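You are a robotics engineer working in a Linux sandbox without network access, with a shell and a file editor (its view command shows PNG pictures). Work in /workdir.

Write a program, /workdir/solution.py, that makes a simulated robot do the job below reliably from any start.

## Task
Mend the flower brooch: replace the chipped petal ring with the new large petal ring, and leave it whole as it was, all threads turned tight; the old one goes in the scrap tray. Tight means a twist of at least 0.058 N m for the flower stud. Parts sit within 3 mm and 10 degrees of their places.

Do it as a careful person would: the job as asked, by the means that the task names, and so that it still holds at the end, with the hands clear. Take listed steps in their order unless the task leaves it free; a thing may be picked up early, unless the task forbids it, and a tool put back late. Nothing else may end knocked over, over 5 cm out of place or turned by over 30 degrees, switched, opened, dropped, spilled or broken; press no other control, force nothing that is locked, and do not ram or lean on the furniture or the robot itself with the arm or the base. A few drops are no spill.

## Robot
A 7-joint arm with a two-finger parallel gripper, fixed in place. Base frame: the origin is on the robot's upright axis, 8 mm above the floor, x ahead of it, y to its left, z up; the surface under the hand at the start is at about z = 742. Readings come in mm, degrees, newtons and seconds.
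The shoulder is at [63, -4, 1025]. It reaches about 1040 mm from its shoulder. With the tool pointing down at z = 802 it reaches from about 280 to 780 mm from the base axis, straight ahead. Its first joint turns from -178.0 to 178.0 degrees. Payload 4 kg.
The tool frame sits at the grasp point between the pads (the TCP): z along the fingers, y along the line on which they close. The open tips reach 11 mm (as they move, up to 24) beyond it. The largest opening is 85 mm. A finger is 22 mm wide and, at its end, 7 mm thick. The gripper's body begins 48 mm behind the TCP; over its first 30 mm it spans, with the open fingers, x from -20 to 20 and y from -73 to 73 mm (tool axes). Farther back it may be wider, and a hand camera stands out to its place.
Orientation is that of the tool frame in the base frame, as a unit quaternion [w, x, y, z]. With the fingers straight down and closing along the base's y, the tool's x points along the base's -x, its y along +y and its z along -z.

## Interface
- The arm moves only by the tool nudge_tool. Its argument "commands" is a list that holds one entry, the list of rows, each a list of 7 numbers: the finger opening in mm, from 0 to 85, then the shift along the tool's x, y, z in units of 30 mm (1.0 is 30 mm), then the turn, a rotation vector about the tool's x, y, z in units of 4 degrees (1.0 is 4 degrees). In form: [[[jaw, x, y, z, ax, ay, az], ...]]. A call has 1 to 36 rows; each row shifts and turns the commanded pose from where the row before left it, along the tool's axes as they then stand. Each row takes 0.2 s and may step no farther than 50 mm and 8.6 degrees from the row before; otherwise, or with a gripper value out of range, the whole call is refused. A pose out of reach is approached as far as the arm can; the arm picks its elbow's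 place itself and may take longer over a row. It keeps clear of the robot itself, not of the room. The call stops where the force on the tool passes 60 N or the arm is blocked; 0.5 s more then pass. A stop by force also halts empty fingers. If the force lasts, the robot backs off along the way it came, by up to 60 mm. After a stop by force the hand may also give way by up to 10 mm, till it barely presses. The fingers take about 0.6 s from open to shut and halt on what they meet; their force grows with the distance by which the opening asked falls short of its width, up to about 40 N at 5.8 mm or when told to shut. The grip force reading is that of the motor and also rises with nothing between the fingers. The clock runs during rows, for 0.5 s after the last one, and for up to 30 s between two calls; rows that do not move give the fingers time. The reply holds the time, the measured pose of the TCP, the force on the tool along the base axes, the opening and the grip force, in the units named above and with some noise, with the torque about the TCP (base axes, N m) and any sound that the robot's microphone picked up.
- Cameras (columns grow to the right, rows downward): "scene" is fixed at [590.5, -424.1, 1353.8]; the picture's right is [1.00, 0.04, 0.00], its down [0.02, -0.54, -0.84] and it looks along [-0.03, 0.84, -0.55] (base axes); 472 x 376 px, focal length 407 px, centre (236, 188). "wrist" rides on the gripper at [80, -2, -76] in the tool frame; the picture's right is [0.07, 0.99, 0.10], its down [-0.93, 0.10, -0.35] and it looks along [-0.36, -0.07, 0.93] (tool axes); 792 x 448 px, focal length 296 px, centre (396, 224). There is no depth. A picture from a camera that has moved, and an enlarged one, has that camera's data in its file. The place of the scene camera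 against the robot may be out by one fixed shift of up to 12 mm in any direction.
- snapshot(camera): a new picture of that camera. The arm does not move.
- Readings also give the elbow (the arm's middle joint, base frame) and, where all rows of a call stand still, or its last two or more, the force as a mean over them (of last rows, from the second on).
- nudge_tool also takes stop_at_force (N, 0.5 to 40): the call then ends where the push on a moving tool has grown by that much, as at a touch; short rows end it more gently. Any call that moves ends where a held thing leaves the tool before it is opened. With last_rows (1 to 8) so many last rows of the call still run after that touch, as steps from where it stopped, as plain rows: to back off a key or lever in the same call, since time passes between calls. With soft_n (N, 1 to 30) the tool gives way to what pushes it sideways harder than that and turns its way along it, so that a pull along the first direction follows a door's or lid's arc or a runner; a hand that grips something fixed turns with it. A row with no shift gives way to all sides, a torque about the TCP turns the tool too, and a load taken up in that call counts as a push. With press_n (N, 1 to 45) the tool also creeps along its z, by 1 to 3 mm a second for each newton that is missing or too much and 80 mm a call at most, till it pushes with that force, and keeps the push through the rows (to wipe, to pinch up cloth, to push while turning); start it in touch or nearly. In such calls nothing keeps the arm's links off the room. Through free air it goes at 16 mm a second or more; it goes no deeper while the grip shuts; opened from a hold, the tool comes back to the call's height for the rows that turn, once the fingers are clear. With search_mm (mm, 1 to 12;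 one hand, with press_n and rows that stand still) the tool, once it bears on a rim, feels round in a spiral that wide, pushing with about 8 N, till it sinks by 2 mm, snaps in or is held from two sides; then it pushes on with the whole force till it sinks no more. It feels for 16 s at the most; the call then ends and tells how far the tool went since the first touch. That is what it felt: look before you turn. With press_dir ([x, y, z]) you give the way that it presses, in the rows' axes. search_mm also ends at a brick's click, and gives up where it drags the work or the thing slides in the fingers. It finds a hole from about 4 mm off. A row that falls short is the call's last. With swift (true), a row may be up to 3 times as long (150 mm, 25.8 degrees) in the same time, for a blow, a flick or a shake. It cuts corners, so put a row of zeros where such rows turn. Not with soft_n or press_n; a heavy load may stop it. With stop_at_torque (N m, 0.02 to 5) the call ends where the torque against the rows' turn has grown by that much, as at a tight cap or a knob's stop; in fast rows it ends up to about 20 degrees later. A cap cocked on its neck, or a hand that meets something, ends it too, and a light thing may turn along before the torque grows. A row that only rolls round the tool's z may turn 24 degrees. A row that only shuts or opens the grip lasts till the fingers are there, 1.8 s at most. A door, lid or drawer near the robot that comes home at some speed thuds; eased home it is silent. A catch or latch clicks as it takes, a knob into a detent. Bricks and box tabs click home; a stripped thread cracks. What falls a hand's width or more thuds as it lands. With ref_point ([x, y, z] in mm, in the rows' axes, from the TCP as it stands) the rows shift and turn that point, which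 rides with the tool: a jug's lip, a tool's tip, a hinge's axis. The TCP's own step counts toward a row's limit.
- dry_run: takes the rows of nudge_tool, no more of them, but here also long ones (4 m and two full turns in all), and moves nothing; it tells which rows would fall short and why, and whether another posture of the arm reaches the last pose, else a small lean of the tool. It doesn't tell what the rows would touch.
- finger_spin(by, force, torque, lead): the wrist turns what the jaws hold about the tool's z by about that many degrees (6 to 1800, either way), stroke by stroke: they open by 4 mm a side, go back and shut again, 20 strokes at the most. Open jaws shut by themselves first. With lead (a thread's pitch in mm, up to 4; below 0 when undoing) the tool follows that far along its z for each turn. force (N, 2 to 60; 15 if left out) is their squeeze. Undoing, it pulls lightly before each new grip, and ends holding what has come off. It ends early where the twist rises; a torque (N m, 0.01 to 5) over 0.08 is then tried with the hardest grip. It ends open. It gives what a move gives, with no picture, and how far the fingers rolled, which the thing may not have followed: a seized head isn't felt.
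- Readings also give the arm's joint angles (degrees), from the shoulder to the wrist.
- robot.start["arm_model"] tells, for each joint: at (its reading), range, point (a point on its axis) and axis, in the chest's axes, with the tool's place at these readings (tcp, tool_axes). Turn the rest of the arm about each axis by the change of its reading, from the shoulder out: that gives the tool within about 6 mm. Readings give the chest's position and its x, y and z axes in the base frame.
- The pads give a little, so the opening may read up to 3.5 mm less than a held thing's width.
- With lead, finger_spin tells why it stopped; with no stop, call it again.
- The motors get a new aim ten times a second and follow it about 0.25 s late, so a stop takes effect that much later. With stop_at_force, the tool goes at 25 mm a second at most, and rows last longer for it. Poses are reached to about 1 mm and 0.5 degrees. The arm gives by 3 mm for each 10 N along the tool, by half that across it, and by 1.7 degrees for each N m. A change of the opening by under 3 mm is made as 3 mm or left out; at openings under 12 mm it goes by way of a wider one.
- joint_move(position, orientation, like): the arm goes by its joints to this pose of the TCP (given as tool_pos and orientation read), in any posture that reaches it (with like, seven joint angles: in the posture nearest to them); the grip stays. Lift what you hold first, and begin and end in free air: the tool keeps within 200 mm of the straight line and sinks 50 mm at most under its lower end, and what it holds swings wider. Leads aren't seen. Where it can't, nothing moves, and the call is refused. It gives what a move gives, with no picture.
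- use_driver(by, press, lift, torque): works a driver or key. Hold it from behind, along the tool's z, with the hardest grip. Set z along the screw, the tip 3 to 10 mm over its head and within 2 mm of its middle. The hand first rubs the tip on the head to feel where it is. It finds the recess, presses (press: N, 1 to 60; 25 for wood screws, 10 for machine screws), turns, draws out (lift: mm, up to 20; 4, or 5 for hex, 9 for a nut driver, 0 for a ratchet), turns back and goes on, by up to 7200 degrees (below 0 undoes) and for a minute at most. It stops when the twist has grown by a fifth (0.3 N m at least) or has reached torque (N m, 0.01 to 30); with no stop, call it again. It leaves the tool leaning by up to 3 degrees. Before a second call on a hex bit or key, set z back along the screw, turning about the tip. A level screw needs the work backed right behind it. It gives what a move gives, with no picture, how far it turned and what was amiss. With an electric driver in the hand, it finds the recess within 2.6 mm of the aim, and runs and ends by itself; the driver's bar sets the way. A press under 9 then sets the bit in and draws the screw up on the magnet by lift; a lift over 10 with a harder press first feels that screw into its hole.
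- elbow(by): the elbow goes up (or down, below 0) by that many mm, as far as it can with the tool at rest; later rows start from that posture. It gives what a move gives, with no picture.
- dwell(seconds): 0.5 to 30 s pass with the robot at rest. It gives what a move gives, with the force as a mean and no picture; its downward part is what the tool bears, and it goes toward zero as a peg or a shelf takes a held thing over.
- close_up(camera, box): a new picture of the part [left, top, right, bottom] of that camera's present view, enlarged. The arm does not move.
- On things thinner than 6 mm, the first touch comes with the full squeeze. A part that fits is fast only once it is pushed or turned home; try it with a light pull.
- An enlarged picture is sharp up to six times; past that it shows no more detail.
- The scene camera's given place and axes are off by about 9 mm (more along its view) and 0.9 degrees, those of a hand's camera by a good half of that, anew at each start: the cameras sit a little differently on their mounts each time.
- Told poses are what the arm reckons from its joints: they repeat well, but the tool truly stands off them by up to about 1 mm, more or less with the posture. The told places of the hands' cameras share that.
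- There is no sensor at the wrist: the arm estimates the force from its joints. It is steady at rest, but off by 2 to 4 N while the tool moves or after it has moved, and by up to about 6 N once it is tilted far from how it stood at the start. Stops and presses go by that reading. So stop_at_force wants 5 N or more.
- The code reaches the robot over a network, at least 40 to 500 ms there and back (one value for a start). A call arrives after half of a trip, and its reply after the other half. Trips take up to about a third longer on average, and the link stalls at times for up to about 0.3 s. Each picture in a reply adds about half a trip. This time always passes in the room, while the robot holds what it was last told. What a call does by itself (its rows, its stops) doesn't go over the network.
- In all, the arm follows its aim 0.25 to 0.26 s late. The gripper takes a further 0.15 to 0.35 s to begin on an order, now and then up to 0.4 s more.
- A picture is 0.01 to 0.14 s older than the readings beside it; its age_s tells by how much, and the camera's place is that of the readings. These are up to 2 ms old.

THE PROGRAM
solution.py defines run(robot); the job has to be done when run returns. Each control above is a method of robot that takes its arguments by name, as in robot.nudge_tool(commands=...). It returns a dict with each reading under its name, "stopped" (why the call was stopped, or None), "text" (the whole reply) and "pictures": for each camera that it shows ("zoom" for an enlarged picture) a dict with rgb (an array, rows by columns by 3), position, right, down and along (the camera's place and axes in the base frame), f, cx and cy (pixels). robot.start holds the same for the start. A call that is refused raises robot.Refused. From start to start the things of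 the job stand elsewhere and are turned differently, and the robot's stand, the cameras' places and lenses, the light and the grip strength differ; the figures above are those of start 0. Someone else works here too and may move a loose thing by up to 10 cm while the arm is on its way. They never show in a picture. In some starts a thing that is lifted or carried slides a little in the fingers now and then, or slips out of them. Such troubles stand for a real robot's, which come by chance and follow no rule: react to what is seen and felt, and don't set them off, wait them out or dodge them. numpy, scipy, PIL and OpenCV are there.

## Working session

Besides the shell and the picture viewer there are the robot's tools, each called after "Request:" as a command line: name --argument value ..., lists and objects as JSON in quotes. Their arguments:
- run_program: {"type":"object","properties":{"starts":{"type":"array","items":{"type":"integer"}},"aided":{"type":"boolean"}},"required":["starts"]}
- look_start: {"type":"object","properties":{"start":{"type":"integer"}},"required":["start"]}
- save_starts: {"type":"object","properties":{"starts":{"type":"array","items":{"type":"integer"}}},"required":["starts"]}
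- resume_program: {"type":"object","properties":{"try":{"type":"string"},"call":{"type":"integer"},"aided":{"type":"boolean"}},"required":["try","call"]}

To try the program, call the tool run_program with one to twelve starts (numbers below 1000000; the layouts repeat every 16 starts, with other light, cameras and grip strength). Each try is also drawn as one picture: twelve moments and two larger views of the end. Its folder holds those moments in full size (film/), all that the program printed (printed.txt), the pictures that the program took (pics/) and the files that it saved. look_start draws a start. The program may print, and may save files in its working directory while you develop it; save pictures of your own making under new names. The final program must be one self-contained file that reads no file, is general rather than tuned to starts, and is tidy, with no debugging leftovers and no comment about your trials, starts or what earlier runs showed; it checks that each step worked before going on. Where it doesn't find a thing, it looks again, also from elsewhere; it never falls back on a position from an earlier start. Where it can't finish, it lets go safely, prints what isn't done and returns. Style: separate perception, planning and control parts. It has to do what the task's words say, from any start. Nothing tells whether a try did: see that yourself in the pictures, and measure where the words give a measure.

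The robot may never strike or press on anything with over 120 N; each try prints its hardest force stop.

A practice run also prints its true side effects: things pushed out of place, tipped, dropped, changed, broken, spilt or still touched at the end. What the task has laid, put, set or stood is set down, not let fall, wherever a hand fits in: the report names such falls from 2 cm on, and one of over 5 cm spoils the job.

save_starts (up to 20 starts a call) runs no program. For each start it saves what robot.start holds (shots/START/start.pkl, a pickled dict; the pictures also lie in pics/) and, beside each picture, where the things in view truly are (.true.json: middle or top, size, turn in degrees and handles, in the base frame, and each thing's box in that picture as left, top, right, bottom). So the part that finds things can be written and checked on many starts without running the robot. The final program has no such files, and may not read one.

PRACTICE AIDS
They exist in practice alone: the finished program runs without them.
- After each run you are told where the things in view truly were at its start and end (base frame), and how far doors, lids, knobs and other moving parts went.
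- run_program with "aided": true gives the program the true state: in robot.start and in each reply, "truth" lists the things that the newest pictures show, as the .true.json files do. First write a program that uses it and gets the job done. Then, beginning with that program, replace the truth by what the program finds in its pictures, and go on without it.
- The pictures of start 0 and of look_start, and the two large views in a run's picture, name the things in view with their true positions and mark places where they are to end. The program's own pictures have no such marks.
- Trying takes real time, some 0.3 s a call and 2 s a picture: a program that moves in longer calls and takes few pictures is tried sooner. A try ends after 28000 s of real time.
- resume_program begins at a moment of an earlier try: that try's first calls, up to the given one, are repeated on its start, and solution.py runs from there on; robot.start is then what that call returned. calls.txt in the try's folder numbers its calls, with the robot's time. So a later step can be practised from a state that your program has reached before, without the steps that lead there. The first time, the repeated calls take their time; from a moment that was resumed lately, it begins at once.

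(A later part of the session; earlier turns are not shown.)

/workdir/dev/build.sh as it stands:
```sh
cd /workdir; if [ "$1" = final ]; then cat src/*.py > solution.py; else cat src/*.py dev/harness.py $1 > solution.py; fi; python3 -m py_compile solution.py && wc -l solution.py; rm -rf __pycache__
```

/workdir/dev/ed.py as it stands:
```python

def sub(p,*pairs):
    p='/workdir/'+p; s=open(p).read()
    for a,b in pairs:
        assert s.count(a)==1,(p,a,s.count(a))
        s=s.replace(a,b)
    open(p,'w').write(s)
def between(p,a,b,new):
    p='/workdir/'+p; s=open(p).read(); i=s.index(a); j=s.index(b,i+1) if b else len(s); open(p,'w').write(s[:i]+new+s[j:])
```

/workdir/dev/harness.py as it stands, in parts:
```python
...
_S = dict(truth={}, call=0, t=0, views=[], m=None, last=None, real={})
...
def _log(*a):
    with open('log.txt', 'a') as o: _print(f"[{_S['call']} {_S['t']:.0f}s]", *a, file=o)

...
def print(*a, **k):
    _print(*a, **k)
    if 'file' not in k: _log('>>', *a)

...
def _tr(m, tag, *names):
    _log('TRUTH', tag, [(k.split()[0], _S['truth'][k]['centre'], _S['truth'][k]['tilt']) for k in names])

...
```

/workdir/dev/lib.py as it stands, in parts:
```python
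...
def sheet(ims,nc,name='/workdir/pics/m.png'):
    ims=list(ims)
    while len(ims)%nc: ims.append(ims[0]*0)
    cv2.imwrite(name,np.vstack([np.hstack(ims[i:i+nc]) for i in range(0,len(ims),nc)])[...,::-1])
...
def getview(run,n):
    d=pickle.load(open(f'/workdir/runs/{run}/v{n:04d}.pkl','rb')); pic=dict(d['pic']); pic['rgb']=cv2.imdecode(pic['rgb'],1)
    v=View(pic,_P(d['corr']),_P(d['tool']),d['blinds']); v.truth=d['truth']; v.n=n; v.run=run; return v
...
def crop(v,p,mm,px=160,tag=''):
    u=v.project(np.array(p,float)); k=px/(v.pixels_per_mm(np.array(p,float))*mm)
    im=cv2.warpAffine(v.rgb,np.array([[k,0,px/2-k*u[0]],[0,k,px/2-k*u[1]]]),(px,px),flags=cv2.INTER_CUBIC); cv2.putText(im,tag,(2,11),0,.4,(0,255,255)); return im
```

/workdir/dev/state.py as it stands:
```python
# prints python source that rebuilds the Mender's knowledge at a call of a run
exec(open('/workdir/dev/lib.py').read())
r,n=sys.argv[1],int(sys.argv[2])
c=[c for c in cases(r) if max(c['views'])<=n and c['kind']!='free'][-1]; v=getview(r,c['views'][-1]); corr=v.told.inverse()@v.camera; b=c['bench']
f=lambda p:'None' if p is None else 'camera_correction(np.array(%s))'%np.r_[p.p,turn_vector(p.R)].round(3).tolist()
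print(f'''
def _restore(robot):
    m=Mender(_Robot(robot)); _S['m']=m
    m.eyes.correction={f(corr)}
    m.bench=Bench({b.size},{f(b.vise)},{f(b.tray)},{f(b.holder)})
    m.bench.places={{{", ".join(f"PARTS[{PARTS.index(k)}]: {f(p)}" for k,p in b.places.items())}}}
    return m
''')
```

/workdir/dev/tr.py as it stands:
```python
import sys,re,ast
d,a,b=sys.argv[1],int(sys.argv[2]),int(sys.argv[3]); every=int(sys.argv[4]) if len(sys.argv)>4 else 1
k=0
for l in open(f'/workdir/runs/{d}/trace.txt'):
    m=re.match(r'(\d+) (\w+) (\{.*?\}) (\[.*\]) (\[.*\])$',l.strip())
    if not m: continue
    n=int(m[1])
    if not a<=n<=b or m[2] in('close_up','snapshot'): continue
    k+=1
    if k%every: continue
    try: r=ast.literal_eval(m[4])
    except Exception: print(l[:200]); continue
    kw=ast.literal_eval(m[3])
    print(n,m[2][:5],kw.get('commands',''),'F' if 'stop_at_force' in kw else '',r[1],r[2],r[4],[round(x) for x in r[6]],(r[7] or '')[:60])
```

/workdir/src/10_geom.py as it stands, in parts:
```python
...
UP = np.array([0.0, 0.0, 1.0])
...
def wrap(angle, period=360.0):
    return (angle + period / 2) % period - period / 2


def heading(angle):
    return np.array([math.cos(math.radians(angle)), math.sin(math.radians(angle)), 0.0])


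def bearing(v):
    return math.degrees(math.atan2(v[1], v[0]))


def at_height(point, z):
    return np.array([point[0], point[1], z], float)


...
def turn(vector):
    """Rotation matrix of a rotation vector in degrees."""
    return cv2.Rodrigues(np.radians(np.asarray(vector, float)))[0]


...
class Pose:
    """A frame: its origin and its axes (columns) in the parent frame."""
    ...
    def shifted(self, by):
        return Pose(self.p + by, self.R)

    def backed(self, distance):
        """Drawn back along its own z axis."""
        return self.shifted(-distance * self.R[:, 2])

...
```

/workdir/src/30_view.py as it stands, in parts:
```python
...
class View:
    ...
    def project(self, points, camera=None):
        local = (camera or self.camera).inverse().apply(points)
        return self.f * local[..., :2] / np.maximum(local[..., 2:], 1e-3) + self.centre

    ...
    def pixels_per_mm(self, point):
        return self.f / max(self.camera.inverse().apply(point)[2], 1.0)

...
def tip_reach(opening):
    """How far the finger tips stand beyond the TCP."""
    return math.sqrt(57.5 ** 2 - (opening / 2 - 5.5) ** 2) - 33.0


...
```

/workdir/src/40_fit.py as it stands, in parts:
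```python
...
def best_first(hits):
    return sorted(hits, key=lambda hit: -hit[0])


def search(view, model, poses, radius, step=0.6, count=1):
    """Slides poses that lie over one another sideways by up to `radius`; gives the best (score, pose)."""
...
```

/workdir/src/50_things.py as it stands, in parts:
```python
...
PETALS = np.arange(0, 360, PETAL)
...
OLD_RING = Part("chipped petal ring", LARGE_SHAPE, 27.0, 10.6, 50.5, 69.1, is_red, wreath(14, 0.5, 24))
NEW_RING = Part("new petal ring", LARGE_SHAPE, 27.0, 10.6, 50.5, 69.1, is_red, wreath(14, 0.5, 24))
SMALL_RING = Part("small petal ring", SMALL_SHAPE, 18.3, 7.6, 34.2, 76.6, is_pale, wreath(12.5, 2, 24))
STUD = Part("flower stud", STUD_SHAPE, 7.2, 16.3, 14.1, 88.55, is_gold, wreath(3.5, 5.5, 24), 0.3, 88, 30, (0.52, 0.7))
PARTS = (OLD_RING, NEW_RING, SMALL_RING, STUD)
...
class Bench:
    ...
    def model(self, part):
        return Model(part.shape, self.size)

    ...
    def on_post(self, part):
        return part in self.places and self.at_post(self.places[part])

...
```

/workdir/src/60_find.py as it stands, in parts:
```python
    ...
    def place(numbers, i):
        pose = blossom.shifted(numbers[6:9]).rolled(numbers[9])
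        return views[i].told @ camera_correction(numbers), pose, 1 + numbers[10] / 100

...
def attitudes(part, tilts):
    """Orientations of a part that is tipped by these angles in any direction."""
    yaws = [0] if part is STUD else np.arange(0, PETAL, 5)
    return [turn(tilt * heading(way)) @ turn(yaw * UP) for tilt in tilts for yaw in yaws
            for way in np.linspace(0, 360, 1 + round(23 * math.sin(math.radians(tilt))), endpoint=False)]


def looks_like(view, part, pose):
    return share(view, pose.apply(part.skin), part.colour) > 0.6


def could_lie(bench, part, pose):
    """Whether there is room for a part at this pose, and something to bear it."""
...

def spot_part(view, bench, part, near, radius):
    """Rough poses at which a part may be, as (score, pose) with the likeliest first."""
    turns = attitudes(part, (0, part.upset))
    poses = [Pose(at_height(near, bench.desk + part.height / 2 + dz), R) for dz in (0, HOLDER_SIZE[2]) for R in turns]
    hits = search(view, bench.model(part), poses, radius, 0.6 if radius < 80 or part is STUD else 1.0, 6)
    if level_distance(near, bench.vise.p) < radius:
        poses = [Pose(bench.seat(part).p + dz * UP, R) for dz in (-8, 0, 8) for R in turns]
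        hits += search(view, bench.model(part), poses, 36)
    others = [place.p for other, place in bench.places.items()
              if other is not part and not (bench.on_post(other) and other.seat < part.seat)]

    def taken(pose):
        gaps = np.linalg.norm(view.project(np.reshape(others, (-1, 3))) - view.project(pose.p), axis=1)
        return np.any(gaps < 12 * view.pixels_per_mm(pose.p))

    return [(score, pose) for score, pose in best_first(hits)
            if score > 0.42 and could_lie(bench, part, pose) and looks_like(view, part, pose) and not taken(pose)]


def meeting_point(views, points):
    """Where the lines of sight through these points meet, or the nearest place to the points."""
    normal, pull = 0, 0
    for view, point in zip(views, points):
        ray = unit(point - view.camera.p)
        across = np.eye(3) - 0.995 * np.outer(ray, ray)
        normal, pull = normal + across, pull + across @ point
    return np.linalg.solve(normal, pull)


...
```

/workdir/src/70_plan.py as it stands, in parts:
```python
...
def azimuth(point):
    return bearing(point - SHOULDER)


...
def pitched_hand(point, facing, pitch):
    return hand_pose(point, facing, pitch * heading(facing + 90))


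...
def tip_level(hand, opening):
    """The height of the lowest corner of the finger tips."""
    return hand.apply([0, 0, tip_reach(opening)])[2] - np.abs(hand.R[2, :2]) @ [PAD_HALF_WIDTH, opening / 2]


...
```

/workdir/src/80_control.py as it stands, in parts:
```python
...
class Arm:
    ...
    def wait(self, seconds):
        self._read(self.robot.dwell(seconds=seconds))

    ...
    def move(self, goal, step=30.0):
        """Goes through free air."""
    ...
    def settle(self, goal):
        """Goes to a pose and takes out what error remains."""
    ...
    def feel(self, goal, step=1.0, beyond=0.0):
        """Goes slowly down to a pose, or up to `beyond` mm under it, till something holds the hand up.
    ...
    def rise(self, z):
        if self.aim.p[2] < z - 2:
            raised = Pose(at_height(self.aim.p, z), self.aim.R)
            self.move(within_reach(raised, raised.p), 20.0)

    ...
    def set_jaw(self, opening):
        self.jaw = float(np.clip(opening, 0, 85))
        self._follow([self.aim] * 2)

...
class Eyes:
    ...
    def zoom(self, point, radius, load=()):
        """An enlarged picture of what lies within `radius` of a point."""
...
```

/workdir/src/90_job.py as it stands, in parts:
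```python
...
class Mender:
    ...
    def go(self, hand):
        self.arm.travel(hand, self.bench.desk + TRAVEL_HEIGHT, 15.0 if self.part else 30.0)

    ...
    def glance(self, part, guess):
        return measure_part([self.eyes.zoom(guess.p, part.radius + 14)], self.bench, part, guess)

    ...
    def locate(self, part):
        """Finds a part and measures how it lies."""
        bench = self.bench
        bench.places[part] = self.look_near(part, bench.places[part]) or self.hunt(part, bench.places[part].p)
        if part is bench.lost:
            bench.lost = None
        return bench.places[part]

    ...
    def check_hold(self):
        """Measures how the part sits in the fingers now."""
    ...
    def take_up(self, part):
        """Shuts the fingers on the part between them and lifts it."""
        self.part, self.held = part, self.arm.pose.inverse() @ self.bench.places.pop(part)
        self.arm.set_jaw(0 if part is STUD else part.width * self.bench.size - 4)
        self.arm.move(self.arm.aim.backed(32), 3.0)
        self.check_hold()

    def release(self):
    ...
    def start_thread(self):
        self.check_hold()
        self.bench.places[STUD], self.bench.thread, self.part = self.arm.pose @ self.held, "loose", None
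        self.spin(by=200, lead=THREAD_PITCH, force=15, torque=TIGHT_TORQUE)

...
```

```bash
cd /workdir && python3 - <<'E'
exec(open('/workdir/dev/ed.py').read())
sub('src/50_things.py',("(0.52, 0.7)","(0.5, 0.68)"))
sub('src/90_job.py',("""        self.check_hold()
        self.bench.places[STUD], self""","""        self.bench.places[STUD], self"""))
between('src/60_find.py','    others = [place.p','def meeting_point(','''    return [(score, pose) for score, pose in best_first(hits) if score > 0.42 and could_lie(bench, part, pose)
            and looks_like(view, part, pose) and not is_other_part(view, bench, part, pose)]


''')
sub('src/60_find.py',("def spot_part(",'''def is_other_part(view, bench, part, pose):
    """Whether what shows at this pose is another part, such as a ring's hub in place of the stud."""
    if pose.p[2] > bench.desk + 55:
        return part in (OLD_RING, NEW_RING) and bench.on_post(OLD_RING if part is NEW_RING else NEW_RING)
    others = np.reshape([place.p for other, place in bench.places.items() if other is not part], (-1, 3))
    if np.any(np.linalg.norm(view.project(others) - view.project(pose.p), axis=1) < 12 * view.pixels_per_mm(pose.p)):
        return True
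    rings = (NEW_RING, SMALL_RING) if part is STUD else ()
    return any(search(view, bench.model(ring), [Pose(pose.p, R) for R in attitudes(ring, (0, 180))], 7)[0][0] > 0.45
               for ring in rings)


def spot_part('''))
E
python3 dev/state.py 013_start8 139 > dev/x5.py; cat >> dev/x5.py <<'E'

def run(robot):
    m = _restore(robot); a = m.arm; b = m.bench; part = NEW_RING
    b.places[part] = Pose(np.array([515.5, 522.3, 747.5]), turn([180, 0, 0]))
    p = m.locate(part)
    for kind, pitch, lift, xo in (('pair', 0, 0.3, 0), ('pair', 0, -0.5, 0), ('hub', 0, 0.3, 0), ('hub', 10, 0.3, 0), ('hub', 20, 0.3, 3), ('hub', 20, 0.3, 7), ('single', 0, 0.2, 0), ('single', 20, 0.2, 9), ('pair', 10, 0, 0)):
        try:
            w = {'pair': 50.5, 'hub': 13.5, 'single': 54}[kind] * b.size
            yaw = bearing(p.R[:, 0]) + (0 if kind == 'single' else 22.5)
            facing = min(yaw + PETALS, key=lambda f: abs(wrap(f - azimuth(p.p) + 90)))
            h = pitched_hand(p.p, facing, pitch); h = h.backed(tip_reach(w)).shifted(-xo * h.R[:, 0])
            level = b.desk + (7 if kind == 'hub' else 0)
            h = h.shifted((level - tip_level(h, w + 6)) * UP)
            a.jaw = w + 6; m.go(h.shifted(30 * UP)); a.settle(h.shifted(12 * UP)); s = a.feel(h, 1.0, 5)
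            a.settle(Pose(at_height(h.p, a.pose.p[2] + lift + tip_reach(w) - tip_reach(w + 6)), h.R))
            z = tip_level(a.pose, w) - b.desk
            a.set_jaw(w - 6); o1 = a.opening; F = _S['last']['ft_force']; h = a.aim
            a.move(h.shifted(25 * UP), 3); m.eyes.zoom(p.p + 25 * UP, 40)
            _tr(m, f'{kind} {pitch} {xo} touch {s:.1f} tip {z:.1f} open {o1} {a.opening} F {F}', 'large petal ring')
            if a.gripping: a.move(h.shifted(0.5 * UP), 3)
            a.set_jaw(w + 10); a.move(h.shifted(30 * UP), 6)
        except Setback as e:
            _log('SETBACK', kind, pitch, e); a.rise(b.desk + 60)
        a.set_jaw(75); p = m.glance(part, p) or m.locate(part)
E
sh dev/build.sh dev/x5.py
```

```text
1742 solution.py
```

Request:
resume_program --try "013_start8" --call 139 --aided true

```text
start 8: the program ran to its end; ended at 511 s after 121 calls; force stops 0; side effects: none; picture: runs/014_start8/film.png
truly, at the start (base frame, mm): brooch vise middle [445.0, 297.0, 787.0], turned -12.0 degrees; large petal ring middle [648.0, 165.0, 748.0], turned -80.0 degrees; small petal ring middle [445.0, 297.0, 820.0], turned -12.0 degrees; flower stud middle [445.0, 297.0, 832.0], turned -12.0 degrees; chipped petal ring middle [445.0, 297.0, 812.0], turned -12.0 degrees; brooch scrap top [349.0, 428.0, 747.0], turned -17.0 degrees; scrap tray middle [349.0, 428.0, 753.0], turned -17.0 degrees
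truly, at the end (base frame, mm): 
truly, parts that move: label printer power button slides from 0 (shut) to 2 (open) mm: -0 at the start, -0 to -0 on the way, -0 at the end; label printer lid turns from 0 (shut) to 100 (open) degrees: -0 at the start, -0 to -0 on the way, -0 at the end; code scanner power button slides from 0 (shut) to 2 (open) mm: -0 at the start, -0 to -0 on the way, -0 at the end; seal embosser handle turns from 0 (shut) to 18 (open) degrees: -0 at the start, -0 to -0 on the way, -0 at the end
```

```bash
cd /workdir; grep "TRUTH\|SETBACK" runs/014*/log.txt | cut -c1-200; cat runs/014*/printed.txt | tail -5
```

```text
[19 354s] TRUTH pair 0 0 touch -0.1 tip 0.8 open 45.1 44.8 F [-0.7, -0.2, 3.9] [('large', [517.0, 523.0, 748.0], 180)]
[30 371s] TRUTH pair 0 0 touch 0.0 tip -1.3 open 45.5 45.1 F [-0.4, 0.6, 3.7] [('large', [516.0, 522.0, 748.0], 180)]
[41 388s] TRUTH hub 0 0 touch 0.3 tip 7.3 open 6.7 6.7 F [-0.1, -2.2, 4.3] [('large', [516.0, 523.0, 748.0], 180)]
[52 406s] TRUTH hub 10 0 touch -0.8 tip 6.2 open 8.1 8.1 F [0.3, -0.5, 2.1] [('large', [517.0, 524.0, 748.0], 180)]
[65 425s] TRUTH hub 20 3 touch -0.4 tip 6.7 open 7.8 7.8 F [1.4, -1.2, 1.4] [('large', [517.0, 525.0, 748.0], 180)]
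[76 442s] TRUTH hub 20 7 touch 0.4 tip 7.4 open 6.7 6.7 F [0.5, -2.9, 3.4] [('large', [516.0, 526.0, 748.0], 180)]
[89 464s] TRUTH single 0 0 touch -0.2 tip -0.6 open 48.5 48.1 F [0.6, -0.2, 2.9] [('large', [516.0, 527.0, 748.0], 180)]
[102 485s] TRUTH single 20 9 touch -0.1 tip -0.5 open 48.5 48.1 F [0.7, -1.7, 1.7] [('large', [514.0, 526.0, 748.0], 180)]
[117 507s] TRUTH pair 10 0 touch 0.0 tip -0.4 open 45.1 45.1 F [1.5, -1.2, 2.2] [('large', [515.0, 527.0, 748.0], 180)]
```

```bash
cd /workdir && cat > dev/t7.py <<'E'
exec(open('/workdir/dev/lib.py').read())
ims=[]
for r,n in (('013_start8',135),('013_start8',139),('014_start8',41)):
    v=getview(r,n); t=v.truth['large petal ring']; ims.append(crop(v,t['centre'],64,448,f"{n} t{t['tilt']}"))
print(t)
sheet(ims,3)
E
python3 dev/t7.py; python3 dev/tr.py 014_start8 10 41
```

```text
{'name': 'large petal ring', 'centre': [516.0, 523.0, 748.0], 'size': [54.0, 54.0, 11.0], 'yaw': -84.0, 'tilt': 180, 'foot_top_z': [743.0, 754.0]}
10 nudge (6, 56.72695728050545)  [525.0, 505.8, 882.8] [-0.2, -1.4, -0.9] 57.4 [38, 58, 0, 47, -21, 73, -93] 
11 nudge (8, 56.72695728050545)  [515.6, 522.5, 882.6] [0.9, -0.9, 0.9] 57.4 [51, 64, 11, 29, -10, 87, -106] 
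12 nudge (5, 56.72695728050545)  [514.5, 522.8, 792.0] [-0.6, -1.8, 0.0] 57.4 [52, 68, 10, 38, -10, 75, -105] 
13 nudge (5, 56.72695728050545)  [514.7, 522.8, 774.0] [-1.0, -0.8, -0.6] 57.4 [52, 69, 10, 39, -10, 73, -105] 
14 nudge (17, 56.72695728050545) F [515.2, 522.7, 762.0] [-0.8, 0.0, 1.0] 57.4 [52, 70, 10, 39, -10, 72, -105] stopped in row 17: the force on the tool changed by as much 
15 nudge (2, 56.72695728050545)  [515.2, 522.8, 762.6] [-0.4, -0.1, -0.3] 57.4 [52, 70, 10, 38, -10, 72, -106] 
16 nudge (1, 56.72695728050545)  [515.4, 522.6, 764.1] [-0.7, 0.1, -0.3] 57.4 [52, 70, 10, 39, -10, 72, -106] 
17 nudge (2, 44.72695728050545)  [516.0, 523.2, 766.5] [-0.7, -0.2, 3.9] 45.1 [52, 69, 10, 40, -10, 71, -105] 
18 nudge (10, 44.72695728050545)  [515.6, 522.5, 789.0] [0.5, -0.9, -0.5] 44.8 [52, 68, 10, 39, -10, 74, -106] 
20 nudge (2, 60.72695728050545)  [515.6, 522.5, 788.9] [0.5, -1.0, -0.5] 60.7 [52, 68, 10, 39, -10, 74, -106] 
21 nudge (2, 60.72695728050545)  [515.3, 522.1, 794.2] [-0.3, -0.5, -1.1] 60.7 [52, 67, 10, 38, -10, 75, -106] 
22 nudge (2, 75.0)  [515.3, 522.1, 794.2] [-0.3, -0.5, -1.2] 75.5 [52, 67, 10, 38, -10, 75, -106] 
24 nudge (2, 56.72695728050545)  [515.4, 522.3, 792.2] [-0.1, 0.0, -1.1] 57.0 [52, 67, 10, 38, -10, 74, -106] 
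25 nudge (5, 56.72695728050545)  [515.5, 521.8, 774.3] [0.2, -0.8, 0.7] 57.0 [52, 68, 10, 39, -10, 72, -105] 
26 nudge (17, 56.72695728050545) F [515.6, 522.1, 762.1] [0.1, -0.9, 1.5] 57.0 [52, 69, 10, 40, -10, 72, -105] stopped in row 17: the force on the tool changed by as much 
27 nudge (2, 56.72695728050545)  [515.5, 522.0, 762.1] [0.3, -0.7, 0.1] 57.0 [52, 70, 10, 39, -10, 72, -106] 
28 nudge (2, 44.72695728050545)  [517.1, 523.4, 766.1] [-0.4, 0.6, 3.7] 45.5 [52, 70, 11, 38, -10, 72, -106] 
29 nudge (10, 44.72695728050545)  [515.9, 522.3, 788.0] [-1.1, -1.5, -1.0] 45.1 [52, 68, 11, 37, -10, 75, -106] 
31 nudge (2, 60.72695728050545)  [515.8, 522.2, 787.7] [-1.2, -1.6, -0.9] 61.0 [52, 68, 11, 37, -10, 75, -106] 
32 nudge (2, 60.72695728050545)  [515.8, 522.1, 792.9] [0.2, -0.4, -0.2] 61.0 [52, 68, 11, 37, -10, 76, -106] 
33 nudge (2, 75.0)  [515.8, 522.1, 792.8] [0.2, -0.5, -0.3] 75.1 [52, 68, 11, 37, -10, 76, -106] 
35 nudge (2, 19.56067174825393)  [515.6, 522.1, 803.3] [-0.1, -0.4, -0.3] 19.6 [52, 67, 11, 37, -10, 76, -106] 
36 nudge (5, 19.56067174825393)  [516.2, 522.1, 785.5] [0.2, 0.3, 0.7] 19.6 [52, 68, 11, 38, -10, 74, -106] 
37 nudge (17, 19.56067174825393) F [516.1, 522.5, 773.9] [1.1, -0.7, 1.8] 20.0 [52, 69, 10, 38, -10, 74, -106] stopped in row 16: the force on the tool changed by as much 
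38 nudge (2, 19.56067174825393)  [515.2, 521.9, 774.1] [1.7, -0.8, 1.1] 19.6 [52, 69, 10, 39, -10, 73, -106] 
39 nudge (2, 7.560671748253933)  [516.2, 522.6, 777.2] [-0.1, -2.2, 4.3] 6.7 [52, 68, 10, 39, -10, 73, -106] 
40 nudge (10, 7.560671748253933)  [516.0, 521.8, 799.8] [1.1, -0.9, -1.0] 6.7 [52, 67, 11, 38, -10, 76, -106] 
```

View /workdir/pics/m.png

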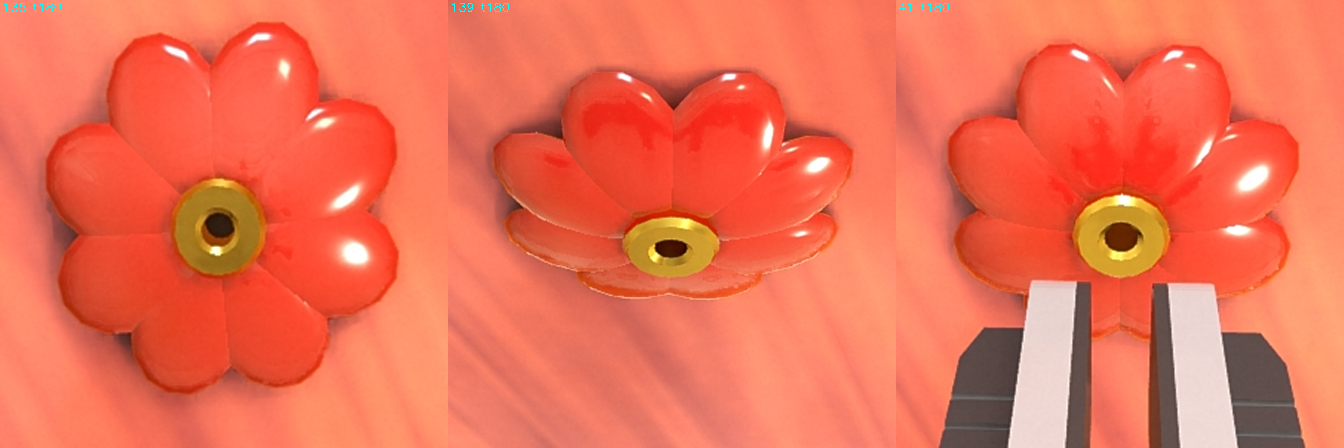

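```bash
cd /workdir && python3 dev/state.py 013_start8 139 > dev/x5.py; cat >> dev/x5.py <<'E'

def run(robot):
    m = _restore(robot); a = m.arm; b = m.bench; part = NEW_RING
    b.places[part] = Pose(np.array([515.5, 522.3, 747.5]), turn([180, 0, 0]))
    p = m.locate(part)
    for kind, pitch, sink, edge, sq in (('pair', 0, 2, 0, 2), ('pair', 0, 5, 0, 2), ('pinch', -20, 0, 15.8, 3), ('pinch', -45, 0, 16.5, 3), ('pinch', -60, 0, 16.0, 3), ('pinch', -60, 1.5, 16.0, 1.5), ('pinch', -60, 0, 18, 3), ('pinch', 10, 0, 15.8, 3)):
        try:
            w = {'pair': 50.5, 'pinch': 29.4}[kind] * b.size
            yaw = bearing(p.R[:, 0]) + 22.5
            facing = min(yaw + PETALS, key=lambda f: abs(wrap(f - azimuth(p.p))))
            h = pitched_hand(p.p, facing, pitch); h = h.backed(tip_reach(w))
            if kind == 'pinch':
                h = h.shifted(-np.sign(pitch) * 11 * h.R[:, 0] + (1 if pitch == -20 else -1) * edge * b.size * heading(facing))
            h = h.shifted((b.desk - tip_level(h, w)) * UP)
            a.jaw = w + 6; m.go(h.shifted(30 * UP)); a.settle(h.shifted(12 * UP)); s = a.feel(h, 1.0, 5)
            a.move(h.shifted((s + (tip_reach(w) - tip_reach(w + 6)) * -h.R[2, 2] - sink) * UP))
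            z = tip_level(a.pose, w) - b.desk; e = a.pose.p - h.p
            a.set_jaw(w - sq); a.wait(0.5); o1 = a.opening; F = _S['last']['ft_force']; h = a.aim
            m.eyes.zoom(p.p, 40)
            a.move(h.shifted(25 * UP), 3); m.eyes.zoom(p.p + 25 * UP, 40)
            _tr(m, f'{kind} {pitch} {edge} touch {s:.1f} tip {z:.1f} err {e} open {o1} {a.opening} F {F}', 'large petal ring')
            if _S['truth']['large petal ring']['centre'][2] > 752: a.feel(h.shifted((sink + 0.5) * UP), 3)
            a.set_jaw(w + 10); a.move(h.shifted(30 * UP), 6)
        except Setback as e:
            _log('SETBACK', kind, pitch, e); a.rise(b.desk + 60)
        a.set_jaw(75); p = m.glance(part, p) or m.locate(part)
E
sh dev/build.sh dev/x5.py
```

```text
1744 solution.py
```

Request:
resume_program --try "013_start8" --call 139 --aided true

```text
start 8: the program ran to its end; ended at 511 s after 129 calls; force stops 0; side effects: none; picture: runs/015_start8/film.png
truly, at the start (base frame, mm): brooch vise middle [445.0, 297.0, 787.0], turned -12.0 degrees; large petal ring middle [648.0, 165.0, 748.0], turned -80.0 degrees; small petal ring middle [445.0, 297.0, 820.0], turned -12.0 degrees; flower stud middle [445.0, 297.0, 832.0], turned -12.0 degrees; chipped petal ring middle [445.0, 297.0, 812.0], turned -12.0 degrees; brooch scrap top [349.0, 428.0, 747.0], turned -17.0 degrees; scrap tray middle [349.0, 428.0, 753.0], turned -17.0 degrees
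truly, at the end (base frame, mm): 
truly, parts that move: label printer power button slides from 0 (shut) to 2 (open) mm: -0 at the start, -0 to -0 on the way, -0 at the end; label printer lid turns from 0 (shut) to 100 (open) degrees: -0 at the start, -0 to -0 on the way, -0 at the end; code scanner power button slides from 0 (shut) to 2 (open) mm: -0 at the start, -0 to -0 on the way, -0 at the end
```

```bash
cd /workdir; grep "TRUTH\|SETBACK" runs/015*/log.txt | cut -c1-200; cat runs/015*/printed.txt | tail -5
```

```text
[16 353s] SETBACK pair 0 a part slipped from the fingers
[30 371s] TRUTH pair 0 0 touch -1.3 tip -1.4 err [ 0.3  0.3 -1.4] open 49.6 47.7 F [-0.8, -2.5, 7.4] [('large', [516.0, 523.0, 748.0], 180)]
[45 393s] TRUTH pinch -20 15.8 touch -0.6 tip -0.6 err [ 0.4 -0.3 -0.6] open 29.6 29.6 F [0.3, -1.1, 0.3] [('large', [515.0, 523.0, 773.0], 180)]
[61 418s] SETBACK pinch -45 a part slipped from the fingers
[77 440s] TRUTH pinch -60 16.0 touch 4.2 tip 4.1 err [-0.2 -0.4  4.1] open 26.6 26.6 F [1.6, -2.6, 0.9] [('large', [520.0, 527.0, 748.0], 180)]
[93 460s] TRUTH pinch -60 16.0 touch 3.6 tip 3.7 err [-0.5  0.7  3.8] open 28.1 28.1 F [0.7, -2.6, 2.5] [('large', [520.0, 527.0, 748.0], 180)]
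[108 480s] TRUTH pinch -60 18 touch 3.7 tip 4.7 err [-0.3  0.3  4.6] open 26.6 26.6 F [2.4, -2.5, 1.3] [('large', [520.0, 527.0, 748.0], 180)]
[125 506s] TRUTH pinch 10 15.8 touch 0.6 tip 1.7 err [-0.1 -0.1  1.7] open 26.3 25.9 F [-1.1, 0.5, 1.5] [('large', [522.0, 529.0, 748.0], 180)]
```

```bash
cd /workdir && wc -l src/*.py && cat src/00_head.py src/70_plan.py
```

```text
   19 src/00_head.py
   91 src/10_geom.py
  111 src/20_solids.py
   62 src/30_view.py
  170 src/40_fit.py
  122 src/50_things.py
  235 src/60_find.py
  243 src/70_plan.py
  137 src/80_control.py
  371 src/90_job.py
 1561 total
"""Mend the flower brooch: swap its chipped petal ring for the new one.

Lengths are in mm, angles in degrees, and places in the base frame unless said otherwise.
"""
import functools
import math
from dataclasses import dataclass, field
from typing import Callable

import cv2
import numpy as np
from scipy.optimize import least_squares
from scipy.spatial.transform import Rotation


class Setback(Exception):
    """A step did not work."""


# --------------------------------------------------------------------------- planning
# The hand points down but for its lean. Its facing is the bearing of its camera's side; its swing
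# is that bearing against the arm's own, and so about the angle of the last joint.

SHOULDER = np.array([60.0, 0.0, 1025.0])
WRIST_BEHIND, WRIST_REACH = 310.0, 715.0
HOME_SWING, MAX_SWING = -115.0, 160.0
TRAVEL_HEIGHT, LOOKOUT_HEIGHT = 140.0, 250.0
PITCH_RANGE = (-74, 24)     # from camera up to camera down
CAMERA_AND_WRIST = np.array([[[40, -35, -130], [115, 35, -58]], [[-48, -48, -360], [48, 48, -150]]], float)
PAD_HALF_WIDTH, GRIP_LEVEL = 11.0, 4.0


def azimuth(point):
    return bearing(point - SHOULDER)


def hand_pose(point, facing, lean=(0, 0, 0)):
    side = heading(facing)
    return Pose(np.array(point, float), turn(lean) @ np.column_stack([side, np.cross(-UP, side), -UP]))


def pitched_hand(point, facing, pitch):
    return hand_pose(point, facing, pitch * heading(facing + 90))


def lean_of(hand):
    axis = np.cross(-UP, hand.R[:, 2])
    return unit(axis) * math.degrees(math.atan2(np.linalg.norm(axis), -hand.R[2, 2]))


def swing_of(hand):
    return wrap(bearing(turn(-lean_of(hand)) @ hand.R[:, 0]) - azimuth(hand.p))


def overreach(hand):
    return np.linalg.norm(hand.apply([0, 0, -WRIST_BEHIND]) - SHOULDER) - WRIST_REACH


def within_reach(hand, pivot):
    """The hand, tipped about a point toward the robot as far as the arm's length needs."""
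    for _ in range(25):
        if overreach(hand) < 0:
            break
        hand = hand.swung(2 * heading(azimuth(pivot) - 90), pivot)
    return hand


def viewpoint(target, z, swing=HOME_SWING, past=50.0):
    """A hand at height z, `past` mm beyond the target, so that its camera is nearly over it."""
    facing = azimuth(target) + swing
    return within_reach(hand_pose(at_height(target - past * heading(facing), z), facing), target)


def lookouts(bench, near):
    """High viewpoints that together show the desk all round the vise, the nearest first."""
    stances = (0, 150), (0, -115), (0, -25), (0, 65), (220, -25), (220, 150), (-220, 150), (-220, -25)
    side = heading(azimuth(bench.vise.p) + 90)
    hands = [viewpoint(bench.vise.p + aside * side, bench.desk + LOOKOUT_HEIGHT, swing, 0) for aside, swing in stances]
    return sorted(hands, key=lambda hand: round(abs((hand.p - near) @ side) / 50))


def calibration_hand(blossom, height, swing, lean, past):
    hand = viewpoint(blossom, blossom[2] + height, swing, past)
    return within_reach(hand.swung(lean * hand.R[:, 0], blossom), blossom)


CALIBRATION_VIEWS = ((180, 0, 0, 20), (110, 140, 0, 0), (55, 80, 0, 0), (65, 0, -25, 0), (65, 0, 25, 0),
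                     (55, -40, 0, 0), (55, -145, 0, 0), (60, HOME_SWING, 0, 65))


def waypoints(start, goal, step, last_joint):
    """Poses along a straight line, turning the way round that the last joint allows."""
    first = last_joint + wrap(swing_of(start) - last_joint)
    roll = wrap(swing_of(goal) - first)
    swings = first, first + roll if abs(roll) < 15 else swing_of(goal)
    ends = [np.r_[hand.p, azimuth(hand.p) + swing, lean_of(hand)] for hand, swing in zip((start, goal), swings)]
    change = ends[1] - ends[0]
    count = max(1, np.linalg.norm(change[:3]) / step, abs(change[3]) / 8 + np.linalg.norm(change[4:]) / 3)
    return [hand_pose(way[:3], way[3], way[4:]) for way in np.linspace(*ends, math.ceil(count) + 1)[1:]]


def obstacles(bench, part, place):
    """For each thing that the hand must keep off when it holds a part at a place, points on its top."""
    clouds = [bench.vise.apply(bench.size * VISE_TOPS)]
    if level_distance(place.p, bench.vise.p) > 8:
        clouds.append(bench.vise.apply(np.outer(np.arange(65, 100, 5), UP)))
    if bench.tray:
        clouds.append(bench.tray.apply(Frame(TRAY_SIZE[0] - 5, TRAY_SIZE[1] - 5, TRAY_SIZE[2]).points))
    if bench.holder:
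        clouds += [bench.holder.apply(Frame(*HOLDER_SIZE).points - 5 * UP), bench.holder.apply(wreath(2, HOLDER_PIN, 4))]
    return clouds + [there.p + wreath(other.radius, other.height / 2, 24) for other, there in bench.places.items()
                     if other is not part and not (bench.at_post(there) and bench.at_post(place))]


def crowding(hand, boxes, clouds):
    """Grows from 0 as the hand comes within a few mm of things, there or on its way down."""
    way = hand, hand.backed(24), hand.backed(24).shifted(30 * UP)
    total = 0.0
    for cloud in clouds:
        points = np.vstack([pose.inverse().apply(cloud) for pose in way])[:, None]
        gap = np.maximum(boxes[:, 0] - points, points - boxes[:, 1]).max(-1).min()
        total += max(0.0, 6 - gap) ** 2
    return total


def open_width(bench, part):
    return part.width * bench.size + 13


def awkwardness(bench, part, place, swing):
    """A rating of hands at a part: low with room all round, within reach and near the given swing."""
    clouds = obstacles(bench, part, place)
    boxes = np.vstack([CAMERA_AND_WRIST, hand_boxes(part.width * bench.size), hand_boxes(open_width(bench, part))])

    def rate(hand):
        strain = max(0.0, overreach(hand)) + 10 * max(0.0, abs(swing_of(hand)) - MAX_SWING)
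        return crowding(hand, boxes, clouds) + 5 * strain + abs(swing_of(hand) - swing) / 45

    return rate


def tip_level(hand, opening):
    """The height of the lowest corner of the finger tips."""
    return hand.apply([0, 0, tip_reach(opening)])[2] - np.abs(hand.R[2, :2]) @ [PAD_HALF_WIDTH, opening / 2]


def grip_on(bench, part, place, roll, pitch):
    """The hand round a part, with its finger tips a little over the part's foot."""
    width, clearance = part.width * bench.size, 2.5 if part is STUD and bench.at_post(place) else 1.3
    hand = place @ pitched_hand(GRIP_LEVEL * UP, roll, pitch)
    hand = hand.backed(tip_reach(width) - GRIP_LEVEL - part.height * bench.size / 2 + clearance)
    return hand.backed(max(0.0, bench.foot(part, place) + clearance - tip_level(hand, width)) / -hand.R[2, 2])


def plan_grasp(bench, part, place, swing=HOME_SWING):
    """Rings are taken across two pairs of petals, the stud by its barrel.

    A part that has fallen over is taken so that pitching the hand back will stand it up.
    """
    if place.tilt < 2.5:
        place = upright(place.p, place.yaw)
    rate, righting = awkwardness(bench, part, place, swing), PITCH_RANGE[0] - part.balance + 10
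    grips = []
    for roll in np.arange(0, 360, 10) if part is STUD else PETALS + PETAL / 2:
        for pitch in [0] if bench.at_post(place) and place.tilt < 20 else range(-180, 180, 10):
            hand = grip_on(bench, part, place, roll, pitch)
            if hand.tilt > 135 and hand.R[2, 0] > -math.sin(math.radians(PITCH_RANGE[1])):
                askew = min(0.6 * abs(pitch), 10 + 0.8 * abs(wrap(pitch - righting)), 40)
                grips.append((-rate(hand) - askew - 0.2 * (180 - hand.tilt) - 40 * abs(hand.R[2, 1]), hand))
    return best_first(grips)[0][1]


def close_viewpoint(bench, part, place):
    """A hand just short of where it would take a part, but higher beside the vise."""
    hand = plan_grasp(bench, part, place).backed(30)
    if not bench.at_post(place) and level_distance(place.p, bench.vise.p) < part.radius + 60:
        hand = hand.backed(max(0.0, bench.desk + 120 - hand.p[2]))
    return within_reach(hand, place.p)


def plan_placing(bench, part, held, place, rolls=range(0, 360, 10), swing=HOME_SWING):
    """The hand that brings a held part to a place, turned by one of the rolls."""
    return min((place.rolled(roll) @ held.inverse() for roll in rolls), key=awkwardness(bench, part, place, swing))


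def plan_setting_down(bench, part, held, spot, any_way_up):
    """The hand that sets a held part on a spot: so that it ends on its foot or, failing that, as it lay."""
    def unrest(pitch):
        tilt = (pitched_hand(spot, 0, pitch) @ held).tilt
        return min(tilt if tilt < part.balance else math.inf, abs(tilt - part.upset) + (0 if any_way_up else 100))

    pitch = min(np.arange(*PITCH_RANGE, 0.5), key=unrest)
    place = Pose(spot, (pitched_hand(spot, 0, pitch) @ held).R)
    hand = place @ held.inverse()
    hand = hand.shifted((spot[2] - min(bench.foot(part, place), tip_level(hand, part.width * bench.size))) * UP)
    rate = awkwardness(bench, part, place, 0 if pitch < -30 else HOME_SWING)
    return min((hand.swung(angle * UP, spot) for angle in range(0, 360, 10)), key=rate)


def fit_to_mount(part, held):
    """Whether a part sits straight enough in the fingers to go on the post."""
    if part is STUD:
        return held.tilt > 175 and abs(held.p[0]) < 2
    return held.tilt > 160


def parking_spot(bench, part, points, room):
    """A bare spot near the vise and no nearer to the desk's front edge than need be."""
    for other, place in bench.places.items():
        if other is not part:
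            room = np.minimum(room, level_distance(points, place.p) - other.radius)
    distance = level_distance(points, bench.vise.p)
    outward = (points - bench.vise.p) @ heading(azimuth(bench.vise.p))
    usable = (room > 45) & (distance > 115) & (outward > -40) & (level_distance(points, SHOULDER) < 670)
    merit = np.minimum(room, 70) - 0.2 * distance - 0.2 * np.abs(outward - 40)
    return upright(points[usable][merit[usable].argmax()]) if usable.any() else None


def landing_place(bench, part, place):
    """Where to look first for a part that fell from a place."""
    if level_distance(place.p, bench.vise.p) < 25:
        return upright(bench.seat(part).p, place.yaw)
    return upright(at_height(place.p, bench.desk + part.height / 2), place.yaw)


def sits_right(bench, ring):
    """Whether a ring is in its seat; judged more strictly while it can still be set right with ease."""
    if not bench.on_post(ring):
        return False
    place, seat = bench.places[ring], bench.seat(ring)
    distance, angle = (2.8, 8.5) if any(bench.on_post(part) and part.seat > ring.seat for part in PARTS) else (2.2, 5)
    return np.linalg.norm(place.p - seat.p) < distance and max(place.tilt, abs(wrap(place.yaw - seat.yaw, PETAL))) < angle


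def next_action(bench):
    """The part to deal with next and what to do with it; None when the job is done."""
    stack = sorted(filter(bench.on_post, PARTS), key=lambda part: bench.places[part].p[2])
    if bench.lost:
        return bench.lost, "find"
    for part, place in bench.places.items():
        if part not in stack and place.p[2] > bench.desk + 45:
            return part, "put aside"
    if OLD_RING in stack[:-1]:
        return stack[-1], "put aside"
    if not bench.in_tray(OLD_RING):
        return OLD_RING, "scrap"
    for ring in (NEW_RING, SMALL_RING):
        if not sits_right(bench, ring):
            return (stack[-1], "put aside") if any(part.seat > ring.seat for part in stack) else (ring, "mount")
    if STUD not in stack or bench.thread == "jammed":
        return STUD, "mount"
    return None if bench.thread == "tight" else (STUD, "tighten")


def things_undone(bench):
    checks = (("the chipped ring is not in the scrap tray", bench.in_tray(OLD_RING)),
              ("the new ring is not in its seat", sits_right(bench, NEW_RING)),
              ("the small ring is not in its seat", sits_right(bench, SMALL_RING)),
              ("the stud is not screwed tight", bench.on_post(STUD) and bench.thread == "tight"))
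    return [fault for fault, done in checks if not done]
```

```bash
cd /workdir && cat src/80_control.py
```

```text
# --------------------------------------------------------------------------- control

class Arm:
    """Moves the hand. `aim` is the pose that the robot's commanded pose stands for."""

    def __init__(self, robot):
        self.robot = robot
        self.wait(0.5)
        self.aim, self.jaw = self.pose, min(85.0, self.opening)

    def _read(self, reply):
        w, x, y, z = reply["orientation"]
        self.pose = Pose(np.array(reply["tool_pos"], float), Rotation.from_quat([x, y, z, w]).as_matrix())
        self.opening, self.last_joint = reply["grip_width"], reply["joint angles"][-1]
        return reply["stopped"] or ""

    def _follow(self, poses, **options):
        """Sends one call's rows; tells why it was stopped, and whether it got there."""
        rows = []
        for before, pose in zip([self.aim, *poses], poses):
            step = before.inverse() @ pose
            rows.append([float(v) for v in (self.jaw, *step.p / 30, *turn_vector(step.R) / 4)])
        stopped = self._read(self.robot.nudge_tool(commands=[rows], **options))
        arrived = not stopped and self.pose.near(poses[-1], 5, 2.5)
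        self.aim = poses[-1] if arrived else self.pose
        if "left the tool" in stopped:
            raise Setback("a part slipped from the fingers")
        return stopped, arrived

    def wait(self, seconds):
        self._read(self.robot.dwell(seconds=seconds))

    def unfold(self, goal):
        """Goes to a pose high over the desk, into a posture with the elbow up."""
        x, y, z, w = Rotation.from_matrix(goal.R).as_quat().tolist()
        posture = [azimuth(goal.p), 40, 0, 70, 0, 70, swing_of(goal)]
        self._read(self.robot.joint_move(position=goal.p.tolist(), orientation=[w, x, y, z], like=posture))
        self.aim = self.pose

    def move(self, goal, step=30.0):
        """Goes through free air."""
        for _ in range(8):
            poses = [*waypoints(self.aim, goal, step, self.last_joint), goal]
            stopped, arrived = self._follow(poses[:36])
            if stopped:
                raise Setback(f"the arm was stopped: {stopped}")
            if arrived and len(poses) <= 36:
                return
            step *= 1.0 if arrived else 0.7
        raise Setback("the arm does not reach there")

    def settle(self, goal):
        """Goes to a pose and takes out what error remains."""
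        self.move(goal, 5.0)
        for _ in range(3):
            if self.pose.near(goal, 0.9, 0.6):
                return
            self.aim = goal.nudged(0.6 * np.concatenate(goal.gap_to(self.pose)))
            self._follow([goal])

    def feel(self, goal, step=1.0, beyond=0.0):
        """Goes slowly down to a pose, or up to `beyond` mm under it, till something holds the hand up.

        Tells how far over the pose that was. A stop on the way counts only when it repeats itself.
        """
        short = math.inf
        for _ in range(10):
            poses = waypoints(self.aim, goal.shifted(-beyond * UP), step, self.last_joint)
            stopped, _ = self._follow(poses[:36], stop_at_force=5)
            before, short = short, self.pose.p[2] - goal.p[2]
            if (stopped or len(poses) <= 36) and (short < 1.5 or before - short < 0.5):
                break
        return short

    def rise(self, z):
        if self.aim.p[2] < z - 2:
            raised = Pose(at_height(self.aim.p, z), self.aim.R)
            self.move(within_reach(raised, raised.p), 20.0)

    def travel(self, goal, z, step):
        """Goes to a pose, making its way sideways at height z or higher."""
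        if level_distance(self.aim.p, goal.p) > 15 or not self.aim.near(goal, math.inf, 15):
            self.rise(z)
            if goal.p[2] < z - 2:
                over = Pose(at_height(goal.p, z), goal.R)
                self.move(within_reach(over, over.p), step)
        self.move(goal, step)

    def set_jaw(self, opening):
        self.jaw = float(np.clip(opening, 0, 85))
        self._follow([self.aim] * 2)

    def spin(self, **options):
        """Turns what is between the fingers; tells why it stopped."""
        stopped = self._read(self.robot.finger_spin(**options))
        self.aim, self.jaw = self.pose, self.opening
        return stopped

    @property
    def gripping(self):
        return self.opening > self.jaw + 0.8


class Eyes:
    """Takes pictures. `load` holds a box in the tool frame round what the hand carries."""

    def __init__(self, robot, arm):
        self.robot, self.arm, self.correction = robot, arm, upright([0, 0, 0])
        self.lens = self.wide()

    def _view(self, picture, load):
        return View(picture, self.correction, self.arm.pose, [*hand_boxes(self.arm.opening), *load])

    def scene(self):
        return View(self.robot.snapshot(camera="scene")["pictures"]["scene"])

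    def wide(self, load=()):
        return self._view(self.robot.snapshot(camera="wrist")["pictures"]["wrist"], load)

    def _enlarged(self, box, load=()):
        return self._view(self.robot.close_up(camera="wrist", box=[int(v) for v in box])["pictures"]["zoom"], load)

    def tiles(self):
        """Enlarged pictures that together cover the wide one."""
        height, width = self.lens.rgb.shape[:2]
        for x, y in ((0.3, 0), (0.3, 0.3), (0.3, 0.6), (0, 0), (0, 0.3), (0.6, 0), (0.6, 0.3)):
            yield self._enlarged([x * width, y * height, (x + 0.4) * width, (y + 0.4) * height])

    def zoom(self, point, radius, load=()):
        """An enlarged picture of what lies within `radius` of a point."""
        camera = self.arm.pose @ self.lens.tool.inverse() @ self.lens.told @ self.correction
        pixels = self.lens.project(point + wreath(radius, 0, 8) @ camera.R.T, camera)
        size = np.array(self.lens.rgb.shape[1::-1])
        low = np.clip(pixels.min(0), 0, size - 60)
        return self._enlarged([*low, *np.clip(pixels.max(0), low + 60, size)], load)
```

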